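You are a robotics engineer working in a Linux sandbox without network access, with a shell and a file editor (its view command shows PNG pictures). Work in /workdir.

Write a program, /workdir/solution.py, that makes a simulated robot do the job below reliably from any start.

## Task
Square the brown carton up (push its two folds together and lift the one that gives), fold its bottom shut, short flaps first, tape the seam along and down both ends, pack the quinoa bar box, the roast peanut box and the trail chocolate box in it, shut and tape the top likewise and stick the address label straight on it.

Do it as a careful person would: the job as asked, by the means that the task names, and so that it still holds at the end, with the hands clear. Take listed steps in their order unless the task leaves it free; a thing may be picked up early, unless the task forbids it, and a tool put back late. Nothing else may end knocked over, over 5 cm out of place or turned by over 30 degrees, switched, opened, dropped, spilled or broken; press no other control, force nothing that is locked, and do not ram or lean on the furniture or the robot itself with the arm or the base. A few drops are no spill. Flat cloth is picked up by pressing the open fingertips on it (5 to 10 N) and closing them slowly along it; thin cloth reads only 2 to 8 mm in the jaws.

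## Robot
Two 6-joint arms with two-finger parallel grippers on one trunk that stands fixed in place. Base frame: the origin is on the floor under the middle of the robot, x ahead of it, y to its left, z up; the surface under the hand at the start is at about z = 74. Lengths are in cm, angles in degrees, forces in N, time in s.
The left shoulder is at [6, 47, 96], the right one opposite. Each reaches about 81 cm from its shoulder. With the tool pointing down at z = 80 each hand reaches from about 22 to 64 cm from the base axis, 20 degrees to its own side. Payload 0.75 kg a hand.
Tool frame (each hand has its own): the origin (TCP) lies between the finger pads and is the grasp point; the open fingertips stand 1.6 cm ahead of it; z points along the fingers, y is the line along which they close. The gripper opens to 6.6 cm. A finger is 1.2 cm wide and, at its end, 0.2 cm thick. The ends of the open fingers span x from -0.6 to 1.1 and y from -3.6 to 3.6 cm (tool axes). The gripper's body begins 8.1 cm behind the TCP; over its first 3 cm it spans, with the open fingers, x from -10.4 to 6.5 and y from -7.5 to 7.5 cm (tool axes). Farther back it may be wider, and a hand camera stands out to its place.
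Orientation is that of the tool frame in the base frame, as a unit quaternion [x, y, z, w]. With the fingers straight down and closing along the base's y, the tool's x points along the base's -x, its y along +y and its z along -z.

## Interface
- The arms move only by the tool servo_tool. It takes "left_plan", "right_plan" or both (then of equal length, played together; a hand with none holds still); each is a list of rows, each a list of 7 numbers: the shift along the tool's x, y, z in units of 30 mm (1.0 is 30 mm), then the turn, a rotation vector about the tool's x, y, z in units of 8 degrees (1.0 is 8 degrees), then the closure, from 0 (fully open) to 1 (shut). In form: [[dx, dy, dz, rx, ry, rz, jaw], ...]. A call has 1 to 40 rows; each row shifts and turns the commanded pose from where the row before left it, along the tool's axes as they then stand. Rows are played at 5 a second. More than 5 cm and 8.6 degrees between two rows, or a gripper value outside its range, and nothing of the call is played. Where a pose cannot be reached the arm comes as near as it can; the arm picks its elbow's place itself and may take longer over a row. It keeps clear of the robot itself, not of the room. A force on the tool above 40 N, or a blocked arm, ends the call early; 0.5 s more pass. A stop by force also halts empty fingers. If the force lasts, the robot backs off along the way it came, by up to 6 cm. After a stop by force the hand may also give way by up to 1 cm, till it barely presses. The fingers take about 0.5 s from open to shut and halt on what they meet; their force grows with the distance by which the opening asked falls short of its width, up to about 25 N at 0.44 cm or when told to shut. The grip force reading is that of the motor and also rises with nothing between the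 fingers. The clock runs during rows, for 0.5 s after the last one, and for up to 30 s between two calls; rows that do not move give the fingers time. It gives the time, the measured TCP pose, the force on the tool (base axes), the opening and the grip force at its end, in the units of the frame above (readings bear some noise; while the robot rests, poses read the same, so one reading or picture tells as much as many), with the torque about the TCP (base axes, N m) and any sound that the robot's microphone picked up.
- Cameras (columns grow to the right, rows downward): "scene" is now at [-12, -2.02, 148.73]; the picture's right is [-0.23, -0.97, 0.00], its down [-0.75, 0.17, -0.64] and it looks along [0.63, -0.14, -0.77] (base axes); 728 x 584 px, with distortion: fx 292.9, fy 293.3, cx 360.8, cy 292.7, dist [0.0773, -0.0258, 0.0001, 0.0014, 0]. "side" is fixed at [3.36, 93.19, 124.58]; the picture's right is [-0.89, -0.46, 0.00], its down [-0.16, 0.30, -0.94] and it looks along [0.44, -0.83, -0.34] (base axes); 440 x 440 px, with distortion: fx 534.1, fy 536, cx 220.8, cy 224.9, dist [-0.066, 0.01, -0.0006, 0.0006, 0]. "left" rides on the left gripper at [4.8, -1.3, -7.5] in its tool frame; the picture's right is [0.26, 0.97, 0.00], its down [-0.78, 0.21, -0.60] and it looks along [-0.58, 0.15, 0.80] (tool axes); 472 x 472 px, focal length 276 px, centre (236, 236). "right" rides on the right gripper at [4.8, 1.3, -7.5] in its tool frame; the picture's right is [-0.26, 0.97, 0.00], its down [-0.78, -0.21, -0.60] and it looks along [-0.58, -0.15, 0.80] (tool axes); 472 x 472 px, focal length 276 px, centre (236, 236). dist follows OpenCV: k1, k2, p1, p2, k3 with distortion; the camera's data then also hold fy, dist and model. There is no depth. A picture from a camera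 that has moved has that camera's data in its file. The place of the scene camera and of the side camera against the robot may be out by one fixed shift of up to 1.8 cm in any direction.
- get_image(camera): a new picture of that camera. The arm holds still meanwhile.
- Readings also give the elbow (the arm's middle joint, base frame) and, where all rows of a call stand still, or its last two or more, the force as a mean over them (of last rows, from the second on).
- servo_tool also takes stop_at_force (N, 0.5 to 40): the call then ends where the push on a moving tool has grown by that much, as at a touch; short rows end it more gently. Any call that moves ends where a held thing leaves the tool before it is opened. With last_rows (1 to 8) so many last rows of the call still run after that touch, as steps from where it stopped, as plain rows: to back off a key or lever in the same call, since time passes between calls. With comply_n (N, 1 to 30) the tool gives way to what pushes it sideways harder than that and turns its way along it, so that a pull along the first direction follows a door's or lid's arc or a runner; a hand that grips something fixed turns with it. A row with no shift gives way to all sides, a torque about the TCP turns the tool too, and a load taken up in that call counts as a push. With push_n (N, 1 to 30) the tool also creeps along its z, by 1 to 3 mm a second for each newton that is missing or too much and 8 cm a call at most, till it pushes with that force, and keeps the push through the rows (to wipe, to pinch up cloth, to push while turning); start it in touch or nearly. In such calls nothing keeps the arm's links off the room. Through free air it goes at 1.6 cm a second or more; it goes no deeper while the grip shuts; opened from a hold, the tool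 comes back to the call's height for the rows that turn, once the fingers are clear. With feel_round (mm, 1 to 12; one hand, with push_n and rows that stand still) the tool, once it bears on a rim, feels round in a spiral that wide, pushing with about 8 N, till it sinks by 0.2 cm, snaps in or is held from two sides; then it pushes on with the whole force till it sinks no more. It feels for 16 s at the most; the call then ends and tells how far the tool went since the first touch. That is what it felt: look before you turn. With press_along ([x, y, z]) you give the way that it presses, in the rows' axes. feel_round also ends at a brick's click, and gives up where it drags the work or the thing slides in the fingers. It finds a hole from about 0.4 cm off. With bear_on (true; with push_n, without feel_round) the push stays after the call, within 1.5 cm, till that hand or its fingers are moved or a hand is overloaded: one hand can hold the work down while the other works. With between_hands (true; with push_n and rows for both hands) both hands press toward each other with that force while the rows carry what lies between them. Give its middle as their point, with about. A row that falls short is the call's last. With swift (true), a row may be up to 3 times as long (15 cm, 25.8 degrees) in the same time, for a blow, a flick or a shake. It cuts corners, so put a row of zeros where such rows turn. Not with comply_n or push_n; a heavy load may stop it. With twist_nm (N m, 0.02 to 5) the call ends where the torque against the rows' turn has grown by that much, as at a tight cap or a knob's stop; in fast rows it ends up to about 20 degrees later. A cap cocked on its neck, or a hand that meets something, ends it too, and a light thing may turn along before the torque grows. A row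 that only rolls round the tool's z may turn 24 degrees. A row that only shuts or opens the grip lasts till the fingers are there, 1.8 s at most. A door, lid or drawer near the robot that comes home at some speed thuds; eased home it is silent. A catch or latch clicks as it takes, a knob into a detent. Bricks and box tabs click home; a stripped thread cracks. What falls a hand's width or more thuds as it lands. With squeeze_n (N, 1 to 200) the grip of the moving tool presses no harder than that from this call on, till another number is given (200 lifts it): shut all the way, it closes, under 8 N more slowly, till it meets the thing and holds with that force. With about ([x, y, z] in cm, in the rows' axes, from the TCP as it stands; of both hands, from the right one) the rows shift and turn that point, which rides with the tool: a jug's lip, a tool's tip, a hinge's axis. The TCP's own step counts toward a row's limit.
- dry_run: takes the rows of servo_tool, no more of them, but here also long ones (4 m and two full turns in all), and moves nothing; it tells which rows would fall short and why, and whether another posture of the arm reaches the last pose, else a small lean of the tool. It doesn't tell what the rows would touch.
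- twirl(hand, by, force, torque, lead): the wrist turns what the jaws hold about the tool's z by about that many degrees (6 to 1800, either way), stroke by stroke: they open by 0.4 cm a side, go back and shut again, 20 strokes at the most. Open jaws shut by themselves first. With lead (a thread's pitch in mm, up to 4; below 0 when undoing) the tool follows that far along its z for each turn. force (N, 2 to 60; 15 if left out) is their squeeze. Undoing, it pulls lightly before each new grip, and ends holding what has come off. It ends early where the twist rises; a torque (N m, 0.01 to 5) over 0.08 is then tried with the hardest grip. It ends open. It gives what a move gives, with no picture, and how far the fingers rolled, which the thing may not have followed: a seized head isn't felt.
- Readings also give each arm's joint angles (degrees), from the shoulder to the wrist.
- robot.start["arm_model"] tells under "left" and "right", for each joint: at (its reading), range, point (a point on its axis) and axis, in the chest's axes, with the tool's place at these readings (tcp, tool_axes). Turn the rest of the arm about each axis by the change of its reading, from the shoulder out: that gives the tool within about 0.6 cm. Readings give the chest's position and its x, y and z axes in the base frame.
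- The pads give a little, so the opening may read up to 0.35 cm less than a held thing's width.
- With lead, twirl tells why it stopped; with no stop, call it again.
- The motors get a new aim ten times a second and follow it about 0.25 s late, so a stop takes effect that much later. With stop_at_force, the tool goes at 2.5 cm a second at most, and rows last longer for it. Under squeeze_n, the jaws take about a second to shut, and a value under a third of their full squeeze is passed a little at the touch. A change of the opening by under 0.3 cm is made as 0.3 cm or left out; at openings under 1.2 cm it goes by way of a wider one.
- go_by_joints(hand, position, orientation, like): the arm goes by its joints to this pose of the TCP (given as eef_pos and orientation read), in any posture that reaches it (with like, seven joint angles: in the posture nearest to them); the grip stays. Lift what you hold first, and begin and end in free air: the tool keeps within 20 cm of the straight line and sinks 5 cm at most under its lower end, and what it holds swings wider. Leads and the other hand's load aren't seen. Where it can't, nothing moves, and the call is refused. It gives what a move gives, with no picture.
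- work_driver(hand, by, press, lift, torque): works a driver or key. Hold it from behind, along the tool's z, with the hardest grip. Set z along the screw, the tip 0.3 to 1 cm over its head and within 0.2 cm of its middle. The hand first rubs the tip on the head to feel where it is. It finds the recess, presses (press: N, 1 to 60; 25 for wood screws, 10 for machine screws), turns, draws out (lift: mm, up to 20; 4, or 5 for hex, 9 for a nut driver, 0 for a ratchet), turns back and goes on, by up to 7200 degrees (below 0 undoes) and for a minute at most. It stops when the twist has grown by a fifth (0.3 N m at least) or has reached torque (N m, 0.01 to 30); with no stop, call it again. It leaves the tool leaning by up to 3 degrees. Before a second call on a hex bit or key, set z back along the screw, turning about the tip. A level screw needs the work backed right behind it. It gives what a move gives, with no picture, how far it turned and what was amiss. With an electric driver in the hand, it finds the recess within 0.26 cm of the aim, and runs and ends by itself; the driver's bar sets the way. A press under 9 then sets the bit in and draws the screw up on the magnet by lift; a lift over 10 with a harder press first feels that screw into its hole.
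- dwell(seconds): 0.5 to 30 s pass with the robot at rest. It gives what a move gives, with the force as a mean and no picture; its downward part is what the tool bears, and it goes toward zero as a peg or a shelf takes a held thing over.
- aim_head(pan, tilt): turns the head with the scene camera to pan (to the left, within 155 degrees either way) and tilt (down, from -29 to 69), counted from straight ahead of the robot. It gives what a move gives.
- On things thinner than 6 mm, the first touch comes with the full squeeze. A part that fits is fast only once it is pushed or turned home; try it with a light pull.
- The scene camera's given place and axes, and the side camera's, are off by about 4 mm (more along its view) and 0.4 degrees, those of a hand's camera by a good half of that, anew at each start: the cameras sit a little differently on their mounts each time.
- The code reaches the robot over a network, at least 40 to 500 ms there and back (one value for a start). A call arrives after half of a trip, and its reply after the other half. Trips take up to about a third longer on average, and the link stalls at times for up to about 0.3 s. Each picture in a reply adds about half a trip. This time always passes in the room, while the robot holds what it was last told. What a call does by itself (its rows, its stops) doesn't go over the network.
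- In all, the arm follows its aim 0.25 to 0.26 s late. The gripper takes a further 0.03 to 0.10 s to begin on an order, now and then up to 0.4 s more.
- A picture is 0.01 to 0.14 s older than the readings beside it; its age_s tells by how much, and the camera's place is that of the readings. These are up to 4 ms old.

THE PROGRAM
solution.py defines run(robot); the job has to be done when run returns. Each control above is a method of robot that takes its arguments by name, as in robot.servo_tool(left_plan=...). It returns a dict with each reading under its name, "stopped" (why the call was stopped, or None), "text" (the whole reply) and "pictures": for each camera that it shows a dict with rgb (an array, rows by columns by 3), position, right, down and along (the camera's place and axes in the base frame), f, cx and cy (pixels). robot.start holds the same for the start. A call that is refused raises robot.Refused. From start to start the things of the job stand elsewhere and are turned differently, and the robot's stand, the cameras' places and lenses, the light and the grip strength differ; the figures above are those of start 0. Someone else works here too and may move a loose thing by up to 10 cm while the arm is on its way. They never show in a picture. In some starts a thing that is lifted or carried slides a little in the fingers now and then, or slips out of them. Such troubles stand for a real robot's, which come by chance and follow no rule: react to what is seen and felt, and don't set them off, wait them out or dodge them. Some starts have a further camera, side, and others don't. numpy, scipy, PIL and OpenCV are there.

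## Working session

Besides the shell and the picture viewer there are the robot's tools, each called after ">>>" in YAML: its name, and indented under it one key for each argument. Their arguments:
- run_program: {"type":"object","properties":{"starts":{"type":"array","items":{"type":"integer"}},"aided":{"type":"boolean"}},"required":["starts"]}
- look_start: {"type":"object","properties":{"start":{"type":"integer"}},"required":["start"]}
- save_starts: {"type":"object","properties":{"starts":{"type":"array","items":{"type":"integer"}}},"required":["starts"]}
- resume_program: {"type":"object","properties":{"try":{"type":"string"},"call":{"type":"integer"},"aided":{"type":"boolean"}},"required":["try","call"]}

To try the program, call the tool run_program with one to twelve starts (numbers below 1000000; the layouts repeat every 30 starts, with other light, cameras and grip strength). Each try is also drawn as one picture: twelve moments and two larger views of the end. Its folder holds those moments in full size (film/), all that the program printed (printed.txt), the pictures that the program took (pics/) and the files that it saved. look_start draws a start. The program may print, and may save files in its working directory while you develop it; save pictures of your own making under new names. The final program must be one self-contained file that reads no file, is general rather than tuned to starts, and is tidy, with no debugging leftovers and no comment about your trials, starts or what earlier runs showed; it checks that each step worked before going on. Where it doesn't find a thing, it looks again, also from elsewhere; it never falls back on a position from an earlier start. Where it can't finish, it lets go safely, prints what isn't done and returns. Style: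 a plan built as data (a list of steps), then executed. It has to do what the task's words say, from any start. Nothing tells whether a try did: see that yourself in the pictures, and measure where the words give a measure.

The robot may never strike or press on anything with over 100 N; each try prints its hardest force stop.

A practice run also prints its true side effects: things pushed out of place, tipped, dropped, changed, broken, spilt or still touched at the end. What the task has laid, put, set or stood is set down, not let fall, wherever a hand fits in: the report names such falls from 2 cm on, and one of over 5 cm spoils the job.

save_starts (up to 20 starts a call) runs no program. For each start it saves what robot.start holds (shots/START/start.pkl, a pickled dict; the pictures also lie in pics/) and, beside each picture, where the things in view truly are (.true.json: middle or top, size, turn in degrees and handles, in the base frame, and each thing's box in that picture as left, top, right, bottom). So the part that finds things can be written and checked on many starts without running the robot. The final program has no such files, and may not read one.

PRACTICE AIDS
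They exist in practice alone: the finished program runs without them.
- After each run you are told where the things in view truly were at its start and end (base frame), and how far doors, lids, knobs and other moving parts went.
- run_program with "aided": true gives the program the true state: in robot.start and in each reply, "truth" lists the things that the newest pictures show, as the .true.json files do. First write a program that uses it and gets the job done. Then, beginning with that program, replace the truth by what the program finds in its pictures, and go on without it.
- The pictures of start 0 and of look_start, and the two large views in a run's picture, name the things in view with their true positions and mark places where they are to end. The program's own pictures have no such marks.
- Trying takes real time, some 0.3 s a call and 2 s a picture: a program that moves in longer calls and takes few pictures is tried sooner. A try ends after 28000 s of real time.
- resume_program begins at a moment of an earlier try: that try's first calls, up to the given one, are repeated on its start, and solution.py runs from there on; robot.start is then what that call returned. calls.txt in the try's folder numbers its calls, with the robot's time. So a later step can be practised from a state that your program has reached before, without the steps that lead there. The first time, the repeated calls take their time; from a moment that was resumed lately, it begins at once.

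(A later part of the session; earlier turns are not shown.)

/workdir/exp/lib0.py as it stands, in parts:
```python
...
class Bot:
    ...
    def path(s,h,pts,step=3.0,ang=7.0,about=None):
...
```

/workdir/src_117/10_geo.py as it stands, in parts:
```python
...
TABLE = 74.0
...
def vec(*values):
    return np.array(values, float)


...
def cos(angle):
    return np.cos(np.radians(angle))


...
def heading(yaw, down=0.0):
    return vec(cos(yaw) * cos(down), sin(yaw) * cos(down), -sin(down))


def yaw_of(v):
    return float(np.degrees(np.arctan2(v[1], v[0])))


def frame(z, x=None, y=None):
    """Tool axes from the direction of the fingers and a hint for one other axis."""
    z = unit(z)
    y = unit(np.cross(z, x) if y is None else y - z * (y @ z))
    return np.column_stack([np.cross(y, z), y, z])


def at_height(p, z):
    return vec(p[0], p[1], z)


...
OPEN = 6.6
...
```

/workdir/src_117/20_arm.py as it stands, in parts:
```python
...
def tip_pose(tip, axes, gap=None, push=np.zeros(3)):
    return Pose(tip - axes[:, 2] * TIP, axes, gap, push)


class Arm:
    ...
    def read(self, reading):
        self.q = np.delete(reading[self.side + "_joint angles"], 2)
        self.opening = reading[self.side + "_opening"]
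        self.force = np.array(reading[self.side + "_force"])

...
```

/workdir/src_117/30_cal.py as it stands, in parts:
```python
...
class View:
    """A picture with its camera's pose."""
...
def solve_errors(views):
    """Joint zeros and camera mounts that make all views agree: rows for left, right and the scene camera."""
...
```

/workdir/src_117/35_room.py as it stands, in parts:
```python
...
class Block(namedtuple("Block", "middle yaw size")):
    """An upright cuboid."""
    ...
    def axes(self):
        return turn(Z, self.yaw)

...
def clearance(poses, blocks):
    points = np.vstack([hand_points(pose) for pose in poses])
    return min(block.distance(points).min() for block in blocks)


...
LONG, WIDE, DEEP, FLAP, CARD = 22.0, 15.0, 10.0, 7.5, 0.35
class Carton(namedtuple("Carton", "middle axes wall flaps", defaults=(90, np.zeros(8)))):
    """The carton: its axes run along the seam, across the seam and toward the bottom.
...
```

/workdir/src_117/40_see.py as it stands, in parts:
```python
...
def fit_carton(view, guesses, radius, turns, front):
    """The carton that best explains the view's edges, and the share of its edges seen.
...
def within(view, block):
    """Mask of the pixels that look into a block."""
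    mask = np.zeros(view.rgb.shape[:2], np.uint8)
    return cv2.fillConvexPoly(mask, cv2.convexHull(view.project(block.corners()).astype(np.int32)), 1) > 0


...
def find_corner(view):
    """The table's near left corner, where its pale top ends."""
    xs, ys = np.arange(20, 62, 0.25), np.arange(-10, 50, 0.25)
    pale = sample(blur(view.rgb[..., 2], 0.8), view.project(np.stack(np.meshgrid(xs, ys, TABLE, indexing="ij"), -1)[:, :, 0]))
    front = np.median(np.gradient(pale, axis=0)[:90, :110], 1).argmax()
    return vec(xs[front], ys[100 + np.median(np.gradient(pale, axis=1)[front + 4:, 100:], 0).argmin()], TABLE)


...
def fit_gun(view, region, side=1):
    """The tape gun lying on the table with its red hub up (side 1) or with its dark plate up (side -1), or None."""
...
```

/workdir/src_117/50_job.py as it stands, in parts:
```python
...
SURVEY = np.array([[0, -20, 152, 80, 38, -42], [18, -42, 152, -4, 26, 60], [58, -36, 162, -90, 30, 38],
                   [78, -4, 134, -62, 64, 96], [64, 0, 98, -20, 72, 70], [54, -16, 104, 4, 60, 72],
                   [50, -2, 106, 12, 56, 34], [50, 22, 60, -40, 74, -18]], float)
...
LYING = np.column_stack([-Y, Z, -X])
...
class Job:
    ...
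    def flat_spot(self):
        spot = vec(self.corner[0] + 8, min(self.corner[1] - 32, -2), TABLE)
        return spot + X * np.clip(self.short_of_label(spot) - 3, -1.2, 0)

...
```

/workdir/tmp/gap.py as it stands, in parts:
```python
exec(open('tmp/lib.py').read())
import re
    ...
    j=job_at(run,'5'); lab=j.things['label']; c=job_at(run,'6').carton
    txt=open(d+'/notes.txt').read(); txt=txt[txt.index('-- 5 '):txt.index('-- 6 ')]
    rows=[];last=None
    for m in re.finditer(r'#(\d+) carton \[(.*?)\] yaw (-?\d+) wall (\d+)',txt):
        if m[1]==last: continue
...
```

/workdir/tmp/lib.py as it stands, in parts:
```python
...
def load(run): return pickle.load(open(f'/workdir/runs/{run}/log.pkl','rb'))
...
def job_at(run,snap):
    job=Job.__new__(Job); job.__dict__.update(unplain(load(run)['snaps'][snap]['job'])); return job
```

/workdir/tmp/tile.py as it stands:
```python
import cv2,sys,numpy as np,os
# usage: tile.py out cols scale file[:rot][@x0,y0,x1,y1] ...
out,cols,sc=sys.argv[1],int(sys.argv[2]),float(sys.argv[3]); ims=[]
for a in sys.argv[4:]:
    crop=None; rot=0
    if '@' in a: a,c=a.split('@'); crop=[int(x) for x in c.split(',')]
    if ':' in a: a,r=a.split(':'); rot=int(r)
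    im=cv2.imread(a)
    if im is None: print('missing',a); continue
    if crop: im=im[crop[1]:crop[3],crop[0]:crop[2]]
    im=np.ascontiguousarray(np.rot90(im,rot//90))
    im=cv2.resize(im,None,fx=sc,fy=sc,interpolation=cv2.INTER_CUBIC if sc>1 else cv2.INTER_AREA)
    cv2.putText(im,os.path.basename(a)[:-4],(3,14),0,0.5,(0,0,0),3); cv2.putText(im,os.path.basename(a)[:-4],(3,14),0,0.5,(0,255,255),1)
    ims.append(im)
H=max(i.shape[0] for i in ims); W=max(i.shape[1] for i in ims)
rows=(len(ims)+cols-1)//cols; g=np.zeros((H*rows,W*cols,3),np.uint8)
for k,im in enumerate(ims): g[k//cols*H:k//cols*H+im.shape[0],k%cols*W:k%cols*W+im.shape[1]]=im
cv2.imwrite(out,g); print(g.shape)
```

View /workdir/tmp/t.png

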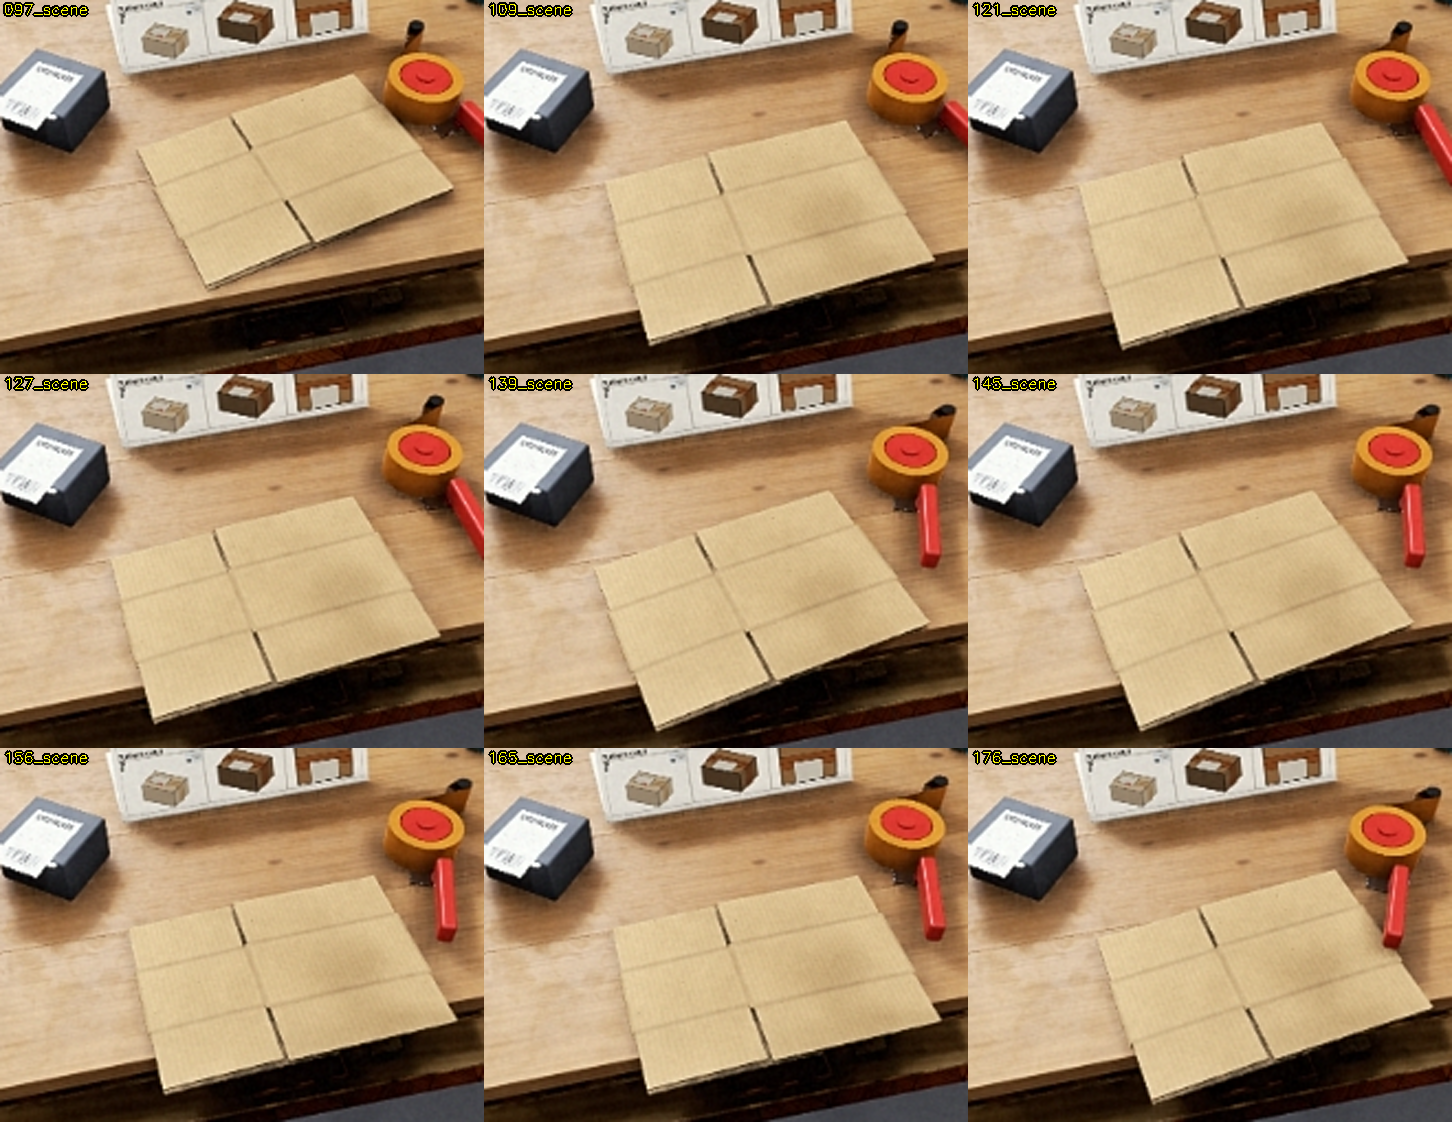

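```bash
cd /workdir && cat > tmp/gap2.py <<'E'
exec(open('tmp/lib.py').read())
import re
def clear(gun,fold,yaw):
    along=heading(yaw)
    poses=[tip_pose(fold+along*(LONG+0.3+WIDE+d)+Z*0.3,frame(heading(yaw+180,45),x=-Z),OPEN) for d in (-2,0,2,3)]
    h=Block(gun.middle+gun.axes@vec(-8.9,-1.75,0),gun.yaw,vec(12.9,2.2,3))
    return clearance(poses,[gun]),clearance(poses,[h])
seen={}
for d in sorted(glob.glob('runs/0[89]*_start*')+glob.glob('runs/1*_start*')):
    run=os.path.basename(d)
    try: L=load(run)
    except Exception as e: continue
    if '5' not in L['snaps'] or '6' not in L['snaps']: continue
    j=job_at(run,'5'); gun=j.things['gun']; lay=int(run.split('start')[1])%30
    txt=open(d+'/notes.txt').read(); txt=txt[txt.index('-- 5 '):txt.index('-- 6 ')]
    ms=[m for m in re.finditer(r'#(\d+) carton \[(.*?)\] yaw (-?\d+) wall (\d+)',txt) if float(m[4])<8]
    if not ms: continue
    m=ms[-1]
    mid=np.array(m[2].split(),float); yaw=float(m[3]); wall=float(m[4]); along=heading(yaw)
    fold=at_height(mid-along*(LONG+WIDE*cos(wall))/2,TABLE)
    c=clear(gun,fold,yaw)
    if lay not in seen or c[1]<6:
        seen[lay]=1
        print(run,lay,'corner',j.corner[:2],'gun',gun.middle[:2],round(gun.yaw),'fold',(fold-j.flat_spot())[:2],yaw,'clear',np.array(c),'| at goal',[np.array(clear(gun,j.flat_spot(),y))[1].round(1) for y in (-84,-87,-90,-93)])
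E
python3 tmp/gap2.py | sort -k2,2n | sed 's/np.float64//g'; python3 - <<'E'
exec(open('/workdir/tmp/lib.py').read())
def pic(run,n):
    d=json.load(open(f'/workdir/runs/{run}/pics/{n}.json')); d['rgb']=cv2.imread(f'/workdir/runs/{run}/pics/{n}.png')[:,:,::-1].copy(); return View(d)
for n in ('109','121','127','139','156','165','176'):
    w=pic('117_start607',n+'_scene'); c=find_corner(w)
    f,q=fit_carton(w,[Carton(vec(41,-20,74.5),LYING,2)],12,range(-24,25,4),32.3); g=fit_gun(w,within(w, Block(c + vec(32, -70, 2), 0, vec(64, 96, 4))))
    print(n,c,f.middle-f.axes[:,0]*18.5,yaw_of(f.axes[:,0]),g.middle,g.yaw)
E
```

```text
106_start60 0 corner [28.  25.5] gun [ 53.3 -70.9] -12 fold [0.  0.1] -91.0 clear [2.5 8.8] | at goal [(8.7), (8.8), (8.8), (8.9)]
106_start61 1 corner [32.  25.8] gun [ 58.8 -69.4] 14 fold [ 2.5 -0.8] -94.0 clear [ 7.2 13.4] | at goal [(13.0), (13.2), (13.6), (14.4)]
097_start32 2 corner [32.8 34.8] gun [ 63.1 -58.2] 5 fold [ 0.8 -0.2] -93.0 clear [2.2 7.8] | at goal [(5.7), (5.6), (6.7), (8.4)]
106_start63 3 corner [32.8 35.2] gun [ 51.1 -49.9] 14 fold [-0.1 -0.1] -87.0 clear [-2.9 -0.5] | at goal [(-0.5), (-0.5), (-0.5), (-0.5)]
097_start34 4 corner [32.5 35. ] gun [ 61.7 -57.8] -3 fold [-0.4 -0.1] -88.0 clear [-0.1  2.9] | at goal [(2.8), (2.7), (3.8), (5.8)]
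100_start34 4 corner [32.5 35. ] gun [ 61.8 -57.7] -3 fold [-1.8 -0.6] -86.0 clear [-0.4  2.4] | at goal [(2.8), (2.7), (3.8), (5.8)]
101_start34 4 corner [32.5 35.2] gun [ 61.7 -57.8] -3 fold [-1.3 -0.6] -86.0 clear [-0.4  2.2] | at goal [(2.8), (2.7), (3.8), (5.8)]
106_start65 5 corner [28.  24.8] gun [ 55.8 -69.6] -7 fold [ 0.8 -0.1] -87.0 clear [1.3 8.2] | at goal [(8.3), (8.2), (8.4), (9.6)]
081_start6 6 corner [27.8 25. ] gun [ 53.  -68.2] 10 fold [ 1.  -0.1] -94.0 clear [ 4.4 11.3] | at goal [(10.7), (10.8), (11.1), (11.4)]
106_start67 7 corner [32.2 35.8] gun [ 56.  -48.8] 13 fold [ 0.  -0.1] -88.0 clear [-2.8 -0.5] | at goal [(-0.5), (-0.5), (-0.5), (0.7)]
097_start38 8 corner [32.5 36. ] gun [ 57.7 -59. ] 1 fold [-0.3 -0.1] -90.0 clear [-1.   4.7] | at goal [(4.8), (4.9), (4.8), (5.0)]
097_start39 9 corner [27.2 25.5] gun [ 49.  -62.9] 3 fold [-0.2 -0.4] -89.0 clear [-1.9  4.1] | at goal [(4.5), (4.6), (4.5), (4.5)]
100_start39 9 corner [27.2 25.5] gun [ 49. -63.] 3 fold [3.6 0. ] -95.0 clear [-1.9  4.6] | at goal [(4.6), (4.6), (4.6), (4.6)]
114_start309 9 corner [27.2 25.5] gun [ 49.  -63.1] 2 fold [ 0.2 -0.1] -88.0 clear [-1.9  4.6] | at goal [(4.6), (4.7), (4.6), (4.7)]
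097_start40 10 corner [32.8 35.8] gun [ 61.6 -60.1] -3 fold [ 0.3 -0.7] -92.0 clear [1.7 5.8] | at goal [(5.3), (5.2), (5.5), (7.1)]
101_start40 10 corner [32.8 35.8] gun [ 61.4 -60. ] -2 fold [-0.2 -0.5] -91.0 clear [1.9 5.6] | at goal [(5.2), (5.2), (5.5), (7.0)]
114_start310 10 corner [32.8 35.8] gun [ 61.5 -60.1] -2 fold [ 0.  -0.2] -90.0 clear [2.  5.4] | at goal [(5.3), (5.3), (5.6), (7.2)]
097_start41 11 corner [33.2 35.5] gun [ 56.2 -57. ] 6 fold [ 0.5 -0. ] -91.0 clear [-1.9  3.7] | at goal [(3.8), (3.7), (3.8), (4.0)]
100_start41 11 corner [33.2 35.2] gun [ 56.2 -57. ] 6 fold [0.2 0.3] -90.0 clear [-1.9  4. ] | at goal [(3.8), (3.7), (3.8), (4.0)]
101_start41 11 corner [33.2 35.2] gun [ 56.2 -57. ] 6 fold [0.2 0.1] -90.0 clear [-1.9  3.8] | at goal [(3.8), (3.7), (3.7), (3.9)]
082_start12 12 corner [33.  35.5] gun [ 63.  -60.2] -3 fold [-0.3 -0.2] -88.0 clear [2.1 5.3] | at goal [(5.4), (5.3), (6.1), (8.1)]
106_start72 12 corner [32.8 35.5] gun [ 62.9 -60.2] -3 fold [ 0.1 -0.9] -88.0 clear [1.6 4.7] | at goal [(5.5), (5.4), (6.3), (8.2)]
114_start72 12 corner [33.  35.5] gun [ 62.9 -60.3] -3 fold [-0.3 -0.7] -87.0 clear [1.3 4.7] | at goal [(5.4), (5.3), (6.2), (8.1)]
116_start402 12 corner [33.  35.5] gun [ 62.8 -60.2] -3 fold [-0.9 -0.7] -85.0 clear [-0.1  4.9] | at goal [(5.4), (5.3), (6.1), (8.0)]
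083_start13 13 corner [32.8 25. ] gun [ 67.2 -66.6] 1 fold [ 2.  -0.4] -92.0 clear [ 5.4 10.8] | at goal [(8.8), (10.0), (11.4), (12.5)]
088_start14 14 corner [33.  35.8] gun [ 56.2 -54.5] 22 fold [ 2.2 -0.1] -91.0 clear [-1.9  4.5] | at goal [(3.6), (4.3), (5.1), (6.1)]
114_start344 14 corner [33.  35.5] gun [ 56.2 -54.4] 22 fold [ 0.6 -0.3] -87.0 clear [-1.9  3.6] | at goal [(3.4), (4.1), (4.9), (5.9)]
116_start404 14 corner [33.  35.8] gun [ 56.3 -54.6] 22 fold [-0.1  0.1] -86.0 clear [-1.9  4.2] | at goal [(3.7), (4.3), (5.1), (6.1)]
088_start15 15 corner [32.5 36. ] gun [ 55.4 -53. ] 7 fold [-0.4 -0. ] -88.0 clear [-1.9 -0. ] | at goal [(-0.1), (-0.1), (0.0), (0.3)]
114_start375 15 corner [32.5 36. ] gun [ 55.4 -53.1] 7 fold [-0.4  0.1] -89.0 clear [-1.9  0.2] | at goal [(0.0), (-0.0), (0.1), (0.4)]
116_start405 15 corner [32.2 36. ] gun [ 55.3 -53.1] 7 fold [ 0.3 -0.3] -91.0 clear [-1.9 -0. ] | at goal [(0.1), (0.1), (0.2), (0.5)]
089_start16 16 corner [32.8 35.5] gun [ 59.4 -56.2] 0 fold [-0.5 -0.3] -86.0 clear [-1.9  1.6] | at goal [(2.0), (2.0), (1.9), (3.7)]
116_start406 16 corner [32.8 35.2] gun [ 59.3 -56.1] 1 fold [ 0.1 -0.4] -85.0 clear [-1.9  1.7] | at goal [(2.1), (2.0), (2.0), (4.0)]
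089_start17 17 corner [27.8 25.2] gun [ 51.1 -68.3] 12 fold [ 1.2 -0.2] -90.0 clear [ 4.5 11.4] | at goal [(11.2), (11.4), (11.6), (12.0)]
089_start18 18 corner [27.  31.2] gun [ 48.5 -58.6] 22 fold [0.5 0.5] -90.0 clear [1.2 8.1] | at goal [(6.3), (7.0), (7.8), (8.7)]
089_start19 19 corner [27.8 20.2] gun [ 56.2 -72.5] 2 fold [ 0.8 -0.4] -91.0 clear [2.6 8.8] | at goal [(9.1), (9.1), (9.1), (10.1)]
089_start20 20 corner [32.8 36. ] gun [ 65.8 -55.2] -7 fold [1.7 0.3] -91.0 clear [3.1 4.7] | at goal [(2.4), (4.0), (5.1), (6.9)]
114_start320 20 corner [32.8 36.2] gun [ 65.9 -55. ] -7 fold [ 1.7 -0.4] -91.0 clear [3. 4.] | at goal [(2.4), (3.9), (5.0), (6.9)]
116_start410 20 corner [32.5 36. ] gun [ 65.7 -54.9] -6 fold [-0.1 -0.5] -86.0 clear [0.7 3.7] | at goal [(2.5), (4.0), (5.1), (7.0)]
089_start21 21 corner [32.2 35.8] gun [ 55.7 -55.1] 10 fold [-0.5 -0.5] -85.0 clear [-1.9  2.1] | at goal [(2.5), (2.6), (2.9), (3.3)]
097_start51 21 corner [32.  35.8] gun [ 55.4 -55. ] 10 fold [-0.4  0. ] -85.0 clear [-1.9  2.6] | at goal [(2.4), (2.6), (2.8), (3.2)]
100_start51 21 corner [32.2 35.8] gun [ 55.6 -55. ] 10 fold [0.1 0.1] -87.0 clear [-1.9  2.6] | at goal [(2.4), (2.5), (2.8), (3.2)]
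101_start51 21 corner [32.  35.8] gun [ 55.5 -55.1] 10 fold [-0.1 -0.4] -85.0 clear [-1.9  2.1] | at goal [(2.5), (2.6), (2.9), (3.3)]
097_start52 22 corner [32.2 35. ] gun [ 54.6 -56.2] 9 fold [ 1.8 -0.2] -90.0 clear [-1.9  3.1] | at goal [(3.3), (3.3), (3.6), (3.9)]
100_start52 22 corner [32.2 35. ] gun [ 54.6 -56.2] 9 fold [ 2.4 -0.2] -93.0 clear [-1.9  3.2] | at goal [(3.2), (3.3), (3.5), (3.8)]
097_start53 23 corner [32. 36.] gun [ 56.3 -54.5] 11 fold [ 1.2 -0.1] -92.0 clear [-1.9  2.6] | at goal [(2.2), (2.4), (2.7), (3.2)]
100_start53 23 corner [32.  36.2] gun [ 56.3 -54.5] 11 fold [ 2.  -0.1] -93.0 clear [-1.8  2.6] | at goal [(2.1), (2.3), (2.6), (3.1)]
101_start53 23 corner [32.  36.2] gun [ 56.3 -54.5] 11 fold [ 1.4 -0.1] -92.0 clear [-1.9  2.6] | at goal [(2.2), (2.3), (2.7), (3.2)]
097_start54 24 corner [32.8 36. ] gun [ 56.6 -55.5] 11 fold [1.5 0.2] -91.0 clear [-1.9  3.5] | at goal [(3.0), (3.2), (3.5), (3.9)]
100_start54 24 corner [32.8 36. ] gun [ 56.6 -55.5] 11 fold [-0.3 -0. ] -87.0 clear [-1.9  3.2] | at goal [(3.0), (3.1), (3.4), (3.9)]
114_start354 24 corner [32.5 35.8] gun [ 56.4 -55.6] 10 fold [ 1.  -0.2] -92.0 clear [-1.9  3.3] | at goal [(3.1), (3.2), (3.5), (3.9)]
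116_start354 24 corner [32.5 35.8] gun [ 56.4 -55.6] 11 fold [ 2. -0.] -94.0 clear [-1.3  3.7] | at goal [(3.1), (3.3), (3.5), (4.0)]
106_start85 25 corner [33.  36.2] gun [ 57.  -54.4] 11 fold [-0.1 -0.1] -86.0 clear [-1.9  2. ] | at goal [(2.0), (2.2), (2.5), (3.0)]
106_start86 26 corner [32.5 35.8] gun [ 56.1 -55.4] 11 fold [-0.2 -0.3] -90.0 clear [-1.9  3. ] | at goal [(2.8), (3.0), (3.2), (3.7)]
109 [31.  35.5 74. ] [38.5 -1.9 74.5] -84.0 [ 54.6 -48.9  76.9] 13.6
121 [31.  35.5 74. ] [38.5 -0.6 74.5] -84.25 [ 54.7 -48.1  76.9] -1.5999999999999996
127 [31.  35.5 74. ] [38.5 -0.6 74.5] -84.0 [ 54.7 -48.   76.9] -1.3999999999999986
139 [31.  35.5 74. ] [36.8 -1.3 74.5] -79.00000000000001 [ 54.3 -47.   76.9] -21.2
156 [31.  35.5 74. ] [38.6 -2.4 74.5] -87.00000000000001 [ 54.3 -47.   76.9] -21.2
165 [31.  35.5 74. ] [38.6 -2.4 74.5] -87.00000000000001 [ 54.7 -46.7  76.9] -17.6
176 [31.  35.5 74. ] [37.1 -3.4 74.5] -82.50000000000001 [ 53.4 -45.2  76.9] -26.8
```

View /workdir/runs/117_start600/film.png

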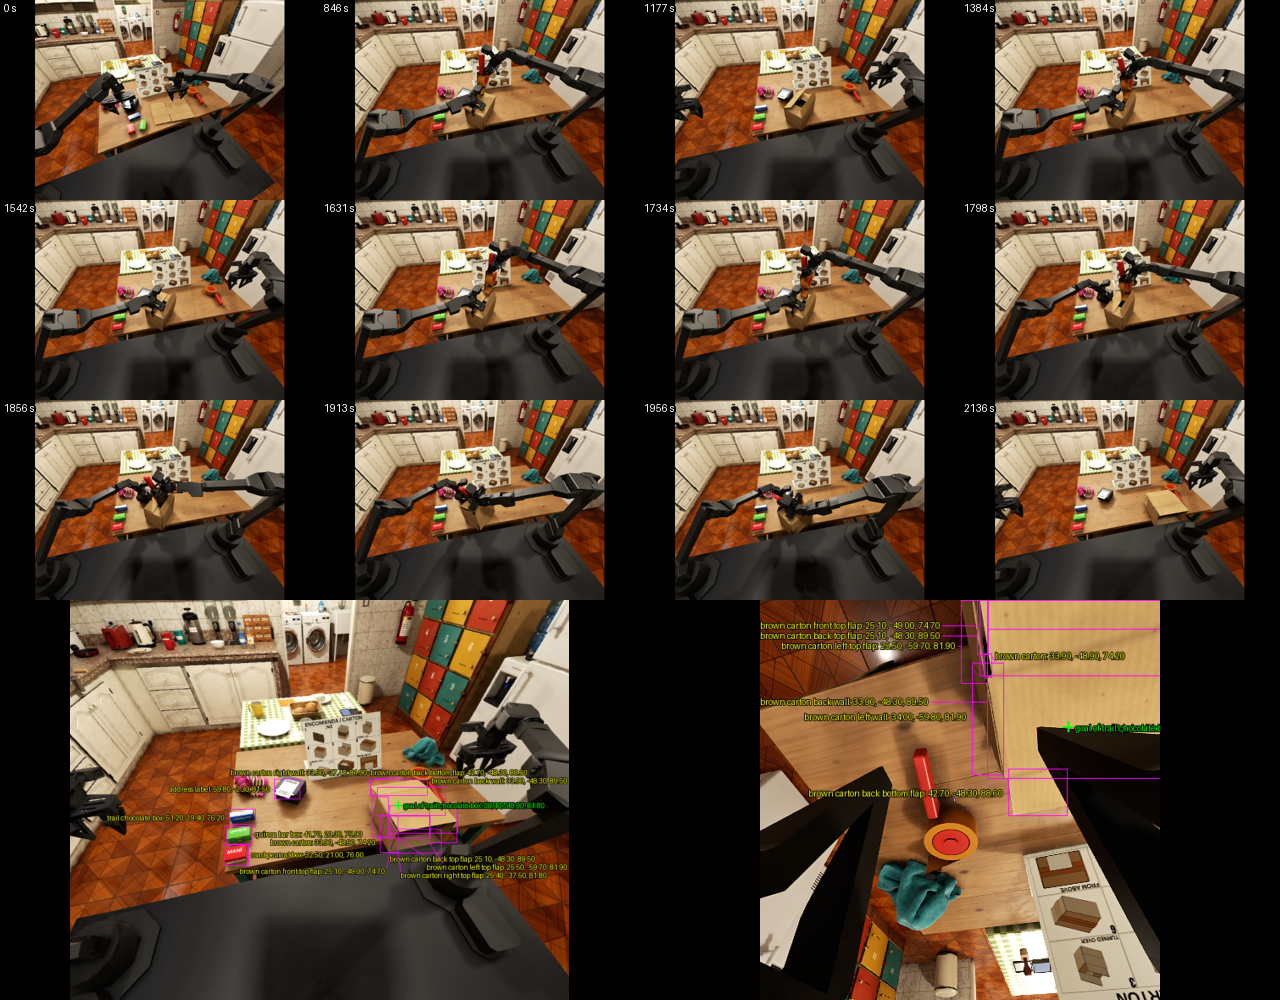

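```bash
cd /workdir/runs/117_start600 && ls pics/*.png | sed 's/pics.//; s/.png//' | tr '\n' ' '; echo; awk '$1>225 && $1<480' calls.txt | awk '{printf "%s:%s:%s ", $1, $2, substr($4,1,1)}'
```

```text
000_left 000_right 000_scene 000_side 004_scene 006_left 007_right 010_left 011_right 014_left 015_right 017_left 018_right 021_left 022_right 024_left 025_right 028_left 029_right 031_left 032_right 035_scene 036_scene 037_scene 038_scene 039_scene 040_scene 041_scene 042_scene 045_left 057_scene 058_scene 061_left 072_scene 073_scene 082_scene 085_left 1006_scene 100_scene 1015_scene 1024_scene 102_left 1051_scene 1052_scene 1054_left 1056_left 1058_left 1061_right 1063_right 1065_right 109_scene 111_left 122_scene 123_scene 134_scene 135_scene 146_scene 158_scene 159_scene 169_scene 180_scene 189_scene 205_scene 221_scene 237_scene 245_scene 274_scene 275_scene 278_scene 279_scene 281_right 289_scene 297_scene 304_scene 311_scene 320_scene 329_scene 338_scene 347_scene 357_scene 366_scene 375_scene 385_scene 394_scene 403_scene 410_scene 415_scene 424_scene 433_scene 443_scene 452_scene 461_scene 471_scene 480_scene 489_scene 499_scene 508_scene 517_scene 527_scene 536_scene 545_scene 562_scene 570_scene 571_scene 574_scene 575_scene 577_right 585_scene 593_scene 600_scene 607_scene 616_scene 625_scene 634_scene 643_scene 653_scene 662_scene 671_scene 681_scene 690_scene 699_scene 706_scene 711_scene 720_scene 735_scene 743_scene 744_scene 753_scene 754_scene 757_scene 758_scene 760_right 768_scene 776_scene 783_scene 790_scene 799_scene 808_scene 817_scene 826_scene 836_scene 845_scene 854_scene 864_scene 873_scene 882_scene 889_scene 894_scene 903_scene 912_scene 922_scene 931_scene 940_scene 950_scene 959_scene 968_scene 978_scene 987_scene 996_scene 
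226:623.8:s 227:624.6:s 228:625.6:s 229:626.5:s 230:627.4:s 231:628.4:s 232:629.4:s 233:630.4:s 234:631.2:s 235:632.1:s 236:632.9:s 237:645.5:d 238:648.5:s 239:655.1:s 240:655.1:g 241:657.2:g 242:663.3:s 243:666.2:s 244:666.3:g 245:667.2:g 246:675.0:s 247:675.1:g 248:678.5:s 249:680.5:s 250:681.7:s 251:690.3:s 252:697.0:s 253:698.6:s 254:699.4:s 255:699.5:g 256:702.4:s 257:703.8:s 258:704.9:s 259:705.7:s 260:706.5:s 261:710.9:s 262:712.6:s 263:712.7:g 264:715.6:s 265:717.0:s 266:718.4:s 267:719.1:s 268:723.5:s 269:725.4:s 270:725.5:g 271:728.3:s 272:729.7:s 273:731.0:s 274:731.8:s 275:736.2:s 276:738.0:s 277:738.2:g 278:741.1:s 279:742.4:s 280:743.8:s 281:744.6:s 282:749.0:s 283:751.8:s 284:755.1:s 285:755.9:s 286:756.0:g 287:757.5:s 288:758.2:s 289:760.0:s 290:760.8:s 291:762.7:s 292:764.5:s 293:766.5:s 294:767.4:s 295:767.4:g 296:768.9:s 297:769.7:s 298:771.4:s 299:772.2:s 300:774.7:s 301:776.5:s 302:778.5:s 303:779.2:s 304:779.3:g 305:780.8:s 306:781.5:s 307:783.3:s 308:784.0:s 309:786.4:s 310:788.2:s 311:790.2:s 312:790.9:s 313:791.0:g 314:792.4:s 315:793.2:s 316:795.1:s 317:795.8:s 318:798.2:s 319:800.0:s 320:802.0:s 321:804.5:s 322:805.3:s 323:805.4:g 324:806.8:s 325:807.7:s 326:809.4:s 327:810.2:s 328:813.0:s 329:814.8:s 330:817.4:s 331:818.1:s 332:818.2:g 333:819.6:s 334:820.4:s 335:822.2:s 336:823.0:s 337:825.7:s 338:827.5:s 339:830.1:s 340:830.8:s 341:830.9:g 342:832.4:s 343:833.1:s 344:834.9:s 345:835.7:s 346:838.5:s 347:840.4:s 348:842.2:s 349:844.8:s 350:845.7:s 351:845.8:g 352:847.3:s 353:848.0:s 354:849.8:s 355:850.6:s 356:853.4:s 357:855.1:s 358:857.7:s 359:858.5:s 360:858.5:g 361:860.1:s 362:861.0:s 363:862.8:s 364:863.6:s 365:866.4:s 366:868.1:s 367:870.7:s 368:871.5:s 369:871.5:g 370:873.0:s 371:873.8:s 372:875.6:s 373:876.4:s 374:879.1:s 375:885.9:s 376:886.0:g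 377:888.7:s 378:890.5:s 379:893.2:s 380:894.0:s 381:894.1:g 382:895.8:s 383:896.6:s 384:898.4:s 385:899.1:s 386:902.3:s 387:904.1:s 388:906.9:s 389:907.7:s 390:907.8:g 391:909.9:s 392:910.7:s 393:912.6:s 394:913.4:s 395:916.6:s 396:918.4:s 397:921.2:s 398:922.0:s 399:922.1:g 400:923.8:s 401:924.6:s 402:926.4:s 403:927.2:s 404:930.4:s 405:932.4:s 406:934.1:s 407:937.1:s 408:937.9:s 409:938.0:g 410:939.7:s 411:940.5:s 412:942.3:s 413:943.0:s 414:946.4:s 415:948.2:s 416:951.3:s 417:952.1:s 418:952.1:g 419:954.1:s 420:954.9:s 421:956.7:s 422:957.4:s 423:960.6:s 424:962.4:s 425:965.3:s 426:966.1:s 427:966.2:g 428:968.1:s 429:968.8:s 430:970.6:s 431:971.4:s 432:974.5:s 433:976.7:s 434:978.5:s 435:981.5:s 436:982.3:s 437:982.3:g 438:984.2:s 439:984.9:s 440:986.7:s 441:987.5:s 442:990.9:s 443:992.7:s 444:995.7:s 445:996.5:s 446:996.6:g 447:998.5:s 448:999.3:s 449:1001.1:s 450:1001.9:s 451:1005.3:s 452:1007.0:s 453:1010.0:s 454:1010.8:s 455:1010.9:g 456:1012.3:s 457:1013.0:s 458:1014.8:s 459:1015.6:s 460:1018.8:s 461:1021.0:s 462:1022.8:s 463:1026.0:s 464:1026.8:s 465:1026.8:g 466:1028.3:s 467:1029.1:s 468:1030.9:s 469:1031.7:s 470:1035.3:s 471:1037.0:s 472:1040.2:s 473:1041.0:s 474:1041.0:g 475:1042.5:s 476:1043.2:s 477:1045.0:s 478:1045.8:s 479:1049.2:s 
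```

```bash
cd /workdir/runs/117_start600/pics; python3 ../../../tmp/tile.py /workdir/tmp/t.png 4 1.9 $(for n in 274 278 289 297 304 311 320 329 347 410 545 562; do echo ${n}_scene.png@270,180,460,390; done)
```

```text
(1197, 1444, 3)
```

View /workdir/tmp/t.png

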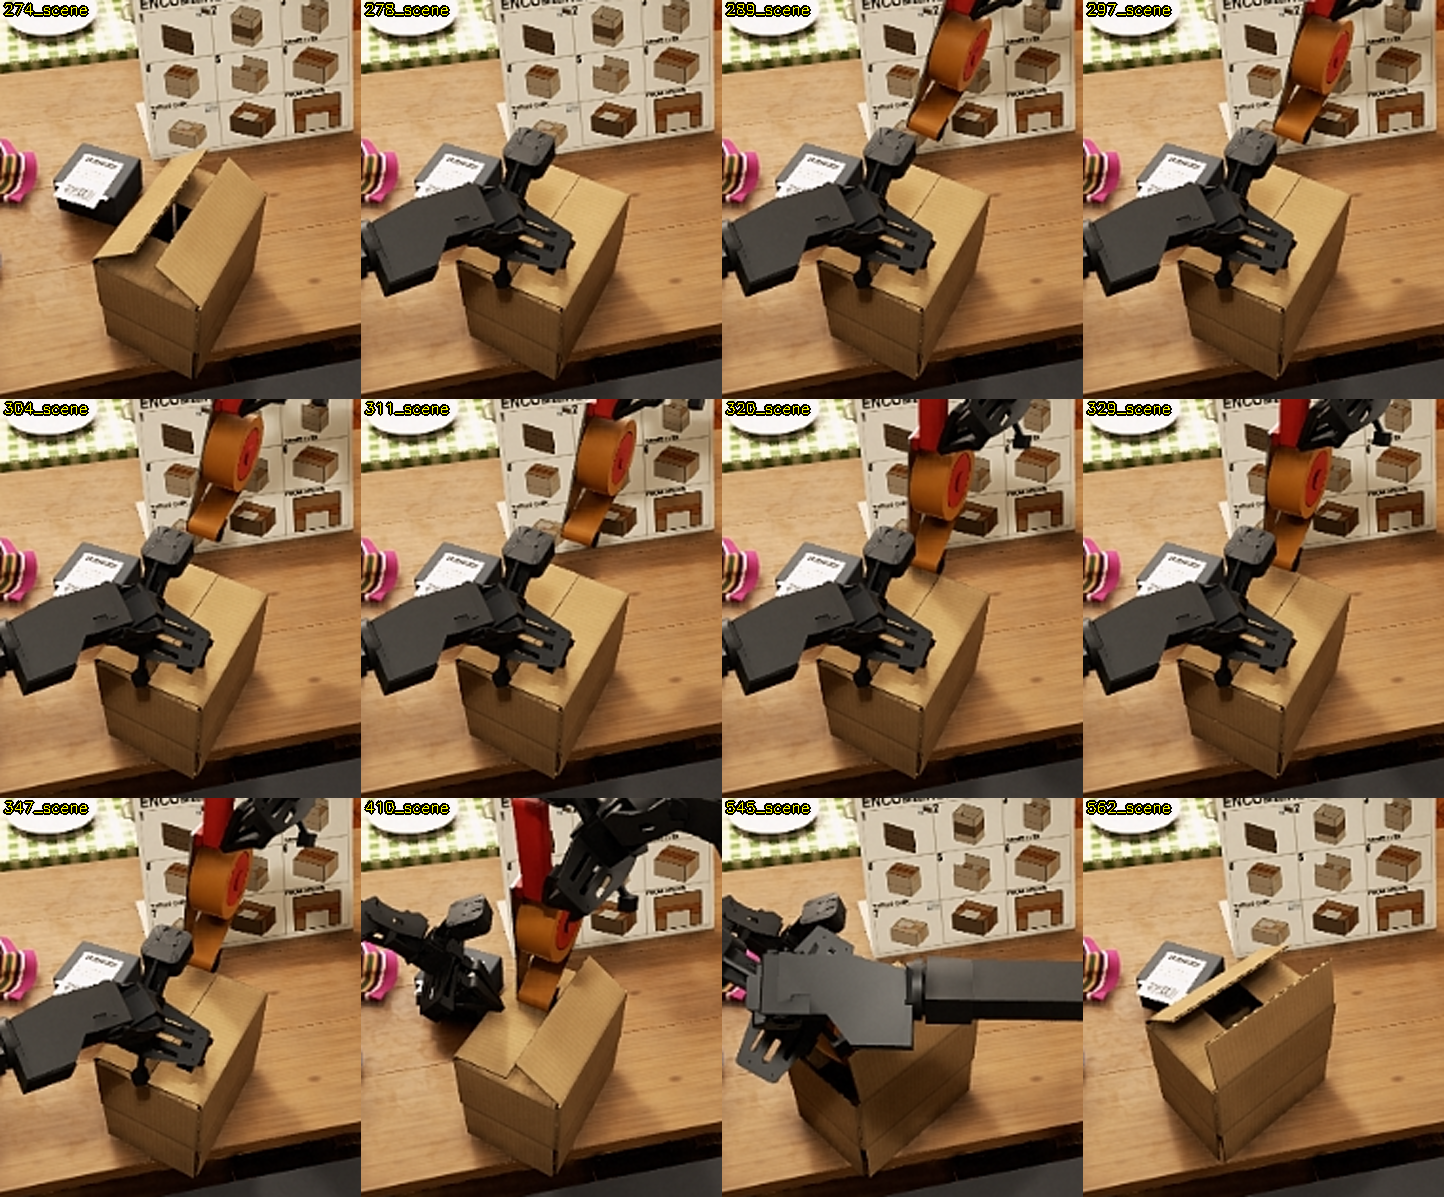

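```bash
cd /workdir && cat >> tmp/lib.py <<'E'
def pic(run,n,arm=None):
    d=json.load(open(f'/workdir/runs/{run}/pics/{n}.json')); d['rgb']=cv2.imread(f'/workdir/runs/{run}/pics/{n}.png')[:,:,::-1].copy(); return View(d,arm)
def names(run):
    return sorted((os.path.basename(f)[:-4] for f in glob.glob(f'/workdir/runs/{run}/pics/*.png')),key=lambda n:int(n.split('_')[0]))
def recal(run):
    ns=[n for n in names(run) if not n.startswith('000')][:17]; views=[pic(run,ns[0])]
    for k,n in enumerate(ns[1:]):
        side=n.split('_')[1]; views.append(pic(run,n,namedtuple('A','side q')(side,SURVEY[(k//2+4*(side=='left'))%8])))
    return solve_errors(views)
E
python3 - <<'E'
exec(open('/workdir/tmp/lib.py').read())
for s in (600,605,606,609,607):
    e,a,n=recal(f'117_start{s}'); print(s,a,n); print(e)
E
cat src/dev_post.py src/dev_pre.py exp/diag.py tmp/mk.py
```

```text
600 3139 3644
[[-0.2 -0.   0.1 -0.2 -0.2 -0.1 -0.4  0.1 -0.3  2.2 -2.1 -1.7]
 [-0.   0.   0.2 -0.1 -0.1 -0.1  0.  -0.1  0.1 -0.7 -1.2  0.7]
 [ 0.2  0.3 -0.1 -0.2 -0.2  0.3  0.   0.   0.   0.   0.   0. ]]
605 2970 3569
[[ 0.  -0.1 -0.4  0.3 -0.1 -0.2 -0.5 -0.3  0.4  4.3 -4.4  3.6]
 [ 0.  -0.1 -0.   0.1  0.1  0.1 -0.2  0.5 -0.4 -1.9  0.4  3.3]
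 [ 0.4  0.6  1.2 -0.1  0.9  0.8  0.   0.   0.   0.   0.   0. ]]
606 3781 4517
[[-0.2 -0.3  0.8  0.2 -0.1  0.1  2.5  0.1 -0.2 -3.9 -3.9 -8.3]
 [-0.   0.2 -0.1 -0.2 -0.1 -0.1 -1.5  0.1  0.   0.6  2.1 -0.8]
 [-0.3  0.3  0.   0.   0.7  1.2  0.   0.   0.   0.   0.   0. ]]
609 3959 4471
[[ 0.1  0.2 -0.1 -0.1  0.1 -0.   0.8  0.2 -0.1 -2.2  0.   2.7]
 [-0.1  0.1 -0.  -0.1 -0.  -0.   0.4 -0.1  0.3 -1.8  0.6  0.4]
 [-0.1  0.8  0.1  0.3  0.3  0.4  0.   0.   0.   0.   0.   0. ]]
607 3849 4250
[[ 0.   0.2  0.3  0.1 -0.1 -0.  -0.9 -0.1 -0.   1.7  0.9 -2.2]
 [ 0.  -0.2  0.  -0.1  0.   0.   1.4 -0.2  0.3 -3.3 -0.9  0.4]
 [-0.1 -0.6  0.8  0.3 -0.2  0.   0.   0.   0.   0.   0.   0. ]]

_look = Job.look
def look(s, arm=None, tag=''):
    v = _look(s, arm); r = s.robot; name = '%03d%s%s.png' % (r.n, 's' if arm is None else arm.side[0], tag)
    cv2.imwrite(name, v.rgb[:, :, ::-1])
    r.views.append(dict(name=name, step=r.step, origin=v.origin, axes=v.axes, matrix=v.matrix, dist=v.dist, truth=r.fresh, side=arm and arm.side, lever=s.right.lever,
                        q={a.side: a.q + a.zero for a in s.body.arms}, gap={a.side: a.opening for a in s.body.arms}, world=plain(s.__dict__)))
    return v
Job.look = look
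def plain(d):
    f = lambda v: (type(v).__name__, *map(f, v)) if hasattr(v, '_fields') else {k: f(x) for k, x in v.items()} if isinstance(v, dict) else [f(x) for x in v] if isinstance(v, list) else v.copy() if isinstance(v, np.ndarray) else v
    return {k: f(v) for k, v in d.items() if k not in ('robot', 'body', 'left', 'right', 'put_back')}
def unplain(d):
    f = lambda v: globals()[v[0]](*map(f, v[1:])) if isinstance(v, tuple) and v and isinstance(v[0], str) and v[0][0].isupper() else {k: f(x) for k, x in v.items()} if isinstance(v, dict) else [f(x) for x in v] if isinstance(v, list) else v
    return {k: f(v) for k, v in d.items()}
def snap(s, name):
    r = s.robot; r.snaps[name] = dict(n=r.n, job=plain(s.__dict__), arms=[plain(a.__dict__) for a in s.body.arms], T=dict(r.T), reading=r.log[-1]['r'] if r.log else SNAP and SNAP['reading'])
NOTES = open('notes.txt', 'w')
def say(*a): print('#%d' % JOB.robot.n, *a, file=NOTES, flush=True)
def arms(s): return ' '.join('%s lag%s F%s' % (a.side[0].upper(), a.lag, a.force.round()) for a in s.body.arms)
def truth(s):
    F = s.robot.fresh; c = F.get('brown carton')
    return '' if not c else ' '.join(map(str, ['T', c['centre'], c['yaw'], c['tilt'], *['%s%s=%.0f' % (k[0], k.split()[1][0], v['now']) for k, v in F.items() if 'now' in v and abs(v['now']) > 2.5 and k != 'back wall']]))
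def hook(cls, name, after=None, before=None):
    old = globals()[name] if cls is None else getattr(cls, name)
    def new(*a, **k):
        if before: before(*a, **k)
        r = old(*a, **k)
        if after: after(r, *a)
        return r
    new.__name__ = name
    globals().__setitem__(name, new) if cls is None else setattr(cls, name, new)
def roller(job):
    rim, yaw = job.carton.seam; a = job.right; P = a.pose; o = 'roller %s' % ((P.p + P.axes @ a.lever - rim - Z * CARD) @ turn(Z, yaw)); g = job.robot.fresh.get('red tape gun')
    if g:
        m = vec(*g['centre']); d = m - g['handles'][0]; w = unit(np.cross(d, -P.axes[:, 1])); u = turn(w, -10.55) @ unit(d)
        o += ' true %s' % ((m + 14.15 * u - 5.05 * np.cross(w, u) - rim - Z * CARD) @ turn(Z, yaw))
    return o
HEARD = [0]
def rolled(_, run, *spots):
    if PICS > 1: JOB.look(None, 'roll')
    S = [e['r'].get('heard') for e in JOB.robot.log]; say('  ', tuple(round(float(x), 1) for x in spots[-1]), run.trim or '', roller(JOB), run.arm.force.round(), run.arm.opening, ' '.join(x for x in S[HEARD[0]:] if x)); HEARD[0] = len(S)
PICS = 0
hook(None, 'fit_carton', lambda r, *a: say('carton', r[0].middle, 'yaw %.0f wall %.0f q %.2f' % (r[0].block().yaw, r[0].wall, r[1]), r[0].flaps[r[0].upper].round(), truth(JOB)))
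hook(None, 'fit_held_gun', lambda r, v, m, A: say('   gauge', (r[0] + r[1] @ ROLLER - m - A @ ROLLER) @ A, 'q %.0f' % r[2]))
hook(None, 'taped', lambda r, *a: say('taped', r.astype(int)))
hook(None, 'solve_errors', lambda r, *a: say('cal', r[1:]))
hook(TapeRun, 'go', rolled); hook(TapeRun, 'steer', rolled)
hook(Body, 'wait', None, lambda *a: (PICS and JOB.look(None, 'hold'), say('  hold', arms(JOB), truth(JOB))))
_init = Trouble.__init__
def tinit(s, m): _init(s, m); say('TROUBLE', m, [(f.name, f.line[:60]) for f in traceback.extract_stack()[-5:-2]], arms(JOB)); print('#%d' % JOB.robot.n, JOB.robot.step, 'TROUBLE', m[:150]); 'FAKE' in globals() or JOB.look(None, 'trouble')
Trouble.__init__ = tinit
def steps(job, first=0, last=99):
    for k, (what, actions) in list(enumerate(plan()))[first:last + 1]:
        snap(job, str(k)); job.robot.step = '%d %s' % (k, actions[-1][0].__name__); say('--', k, what)
        t = carry_out(job, actions)
        if t is not None: print('GAVE UP', what, t); return False
    return True
def run(robot):
    global JOB
    if SNAP: robot.start = {**SNAP['reading'], **robot.start}
    r = Proxy(robot, SNAP['n'] if SNAP else 0); JOB = job = Job(r); r.arms = job.body.arms
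    if SNAP:
        job.__dict__.update(unplain(SNAP['job'])); r.T = {**SNAP['T'], **r.T}
        for a, d in zip(job.body.arms, SNAP['arms']): a.__dict__.update(unplain(d))
    try:
        dev(job)
    except Exception:
        tb = traceback.extract_tb(sys.exc_info()[2]); print('>> #%d' % r.n, repr(sys.exc_info()[1]), [(f.name, f.lineno) for f in tb[3:]], tb[-1].line[:150])
    snap(job, 'end'); r.save(); print('end at call', r.n, r.step)

# ---------------------------------------------------------------- DEV
import sys, pickle, base64, traceback, zlib
np.set_printoptions(precision=1, suppress=True, linewidth=170)
class Proxy:
    def __init__(s, r, n=0):
        s.r, s.n, s.start, s.Refused, s.T, s.log, s.views, s.snaps, s.fresh, s.step = r, n, r.start, r.Refused, {}, [], [], {}, {}, ''
        s.note(r.start)
    def note(s, r):
        s.fresh = {t['name'].replace('brown carton ', ''): t for t in r.get('truth', [])}; s.T.update(s.fresh)
    def __getattr__(s, k):
        def f(**kw):
            s.n += 1; r = getattr(s.r, k)(**kw); s.note(r)
            if k != 'get_image':
                s.log.append(dict(n=s.n, k=k, aim={a.side: a.aim for a in s.arms}, goal={a.side: tuple(a.goal) for a in s.arms}, r={a: b for a, b in r.items() if a not in ('pictures', 'truth')}))
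                x = [l for l in r.get('text', '').split('\n') if l and not l.startswith(('left', 'right', 'chest', 'head', 'time', 'stop', 'truth'))]
                x = [l for l in x if not l.startswith('heard')]
                if x: print('   #%d' % s.n, ' '.join(x)[:200])
            return r
        return f
    def save(s): pickle.dump(dict(log=s.log, views=s.views, snaps=s.snaps), open('log.pkl', 'wb'))
PICS = 1
def dev(job):
    steps(job, int(FROM) if SNAP else 0)
# mk.py exp [run snapshot]: development build -> solution.py, then the kinematic check
import sys,pickle,glob,base64,zlib,subprocess
src=''.join(open(f).read() for f in sorted(glob.glob('src/[0-8]*.py')))+open('src/dev_pre.py').read()
if len(sys.argv)>3:
    S=pickle.load(open(f'runs/{sys.argv[2]}/log.pkl','rb'))['snaps'][sys.argv[3]]; print('resume',sys.argv[2],'call',S['n'])
    src+=f'SNAP=pickle.loads(zlib.decompress(base64.b64decode({base64.b64encode(zlib.compress(pickle.dumps(S)))!r})))\n'
    src+=f'FROM={sys.argv[-1]!r}\n'
else: src+='SNAP=None\n'
open('solution.py','w').write(src+open('src/dev_post.py').read()+open(f'exp/{sys.argv[1]}.py').read())
```

```bash
cd /workdir/runs; ls 117_start606/pics/*.png | sed 's/.*pics.//; s/.png//' | tr '\n' ' '; python3 ../tmp/tile.py /workdir/tmp/t.png 4 3 $(for n in 289 320 329 338; do echo 117_start600/pics/${n}_scene.png@345,130,465,300; done) $(python3 - <<'E'
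exec(open('/workdir/tmp/lib.py').read())
for s in (606,609):
    ns=names(f'117_start{s}'); k=next(i for i,n in enumerate(ns) if i>25 and 'right' in n)
    for n in ns[k+1:k+3]: print(f'117_start{s}/pics/{n}.png@345,130,465,300')
E
)
```

```text
000_left 000_right 000_scene 000_side 004_scene 006_left 007_right 010_left 011_right 014_left 015_right 018_left 019_right 022_left 023_right 026_left 027_right 030_left 031_right 034_left 035_right 038_scene 039_scene 040_scene 041_scene 042_scene 043_scene 044_scene 045_scene 048_left 060_scene 061_scene 069_scene 072_left 083_scene 084_scene 093_scene 095_left 106_scene 107_scene 118_scene 129_scene 130_scene 141_scene 153_scene 154_scene 164_scene 175_scene 184_scene 200_scene 216_scene 232_scene 240_scene 270_scene 271_scene 274_scene 275_scene 277_right 285_scene 293_scene 302_scene 327_scene 328_scene 330_right 332_scene 342_scene 353_scene 363_scene 364_scene 366_left 375_left 377_scene 378_scene 380_left 389_left 391_scene 392_scene 394_left 403_left 405_scene 415_scene 423_scene 438_scene 453_scene 468_scene 476_scene 505_scene 506_scene 509_scene 510_scene 512_right 520_scene 528_scene 537_scene 561_scene 562_scene 564_right 566_scene 567_scene 573_scene 586_scene (1020, 1440, 3)
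```

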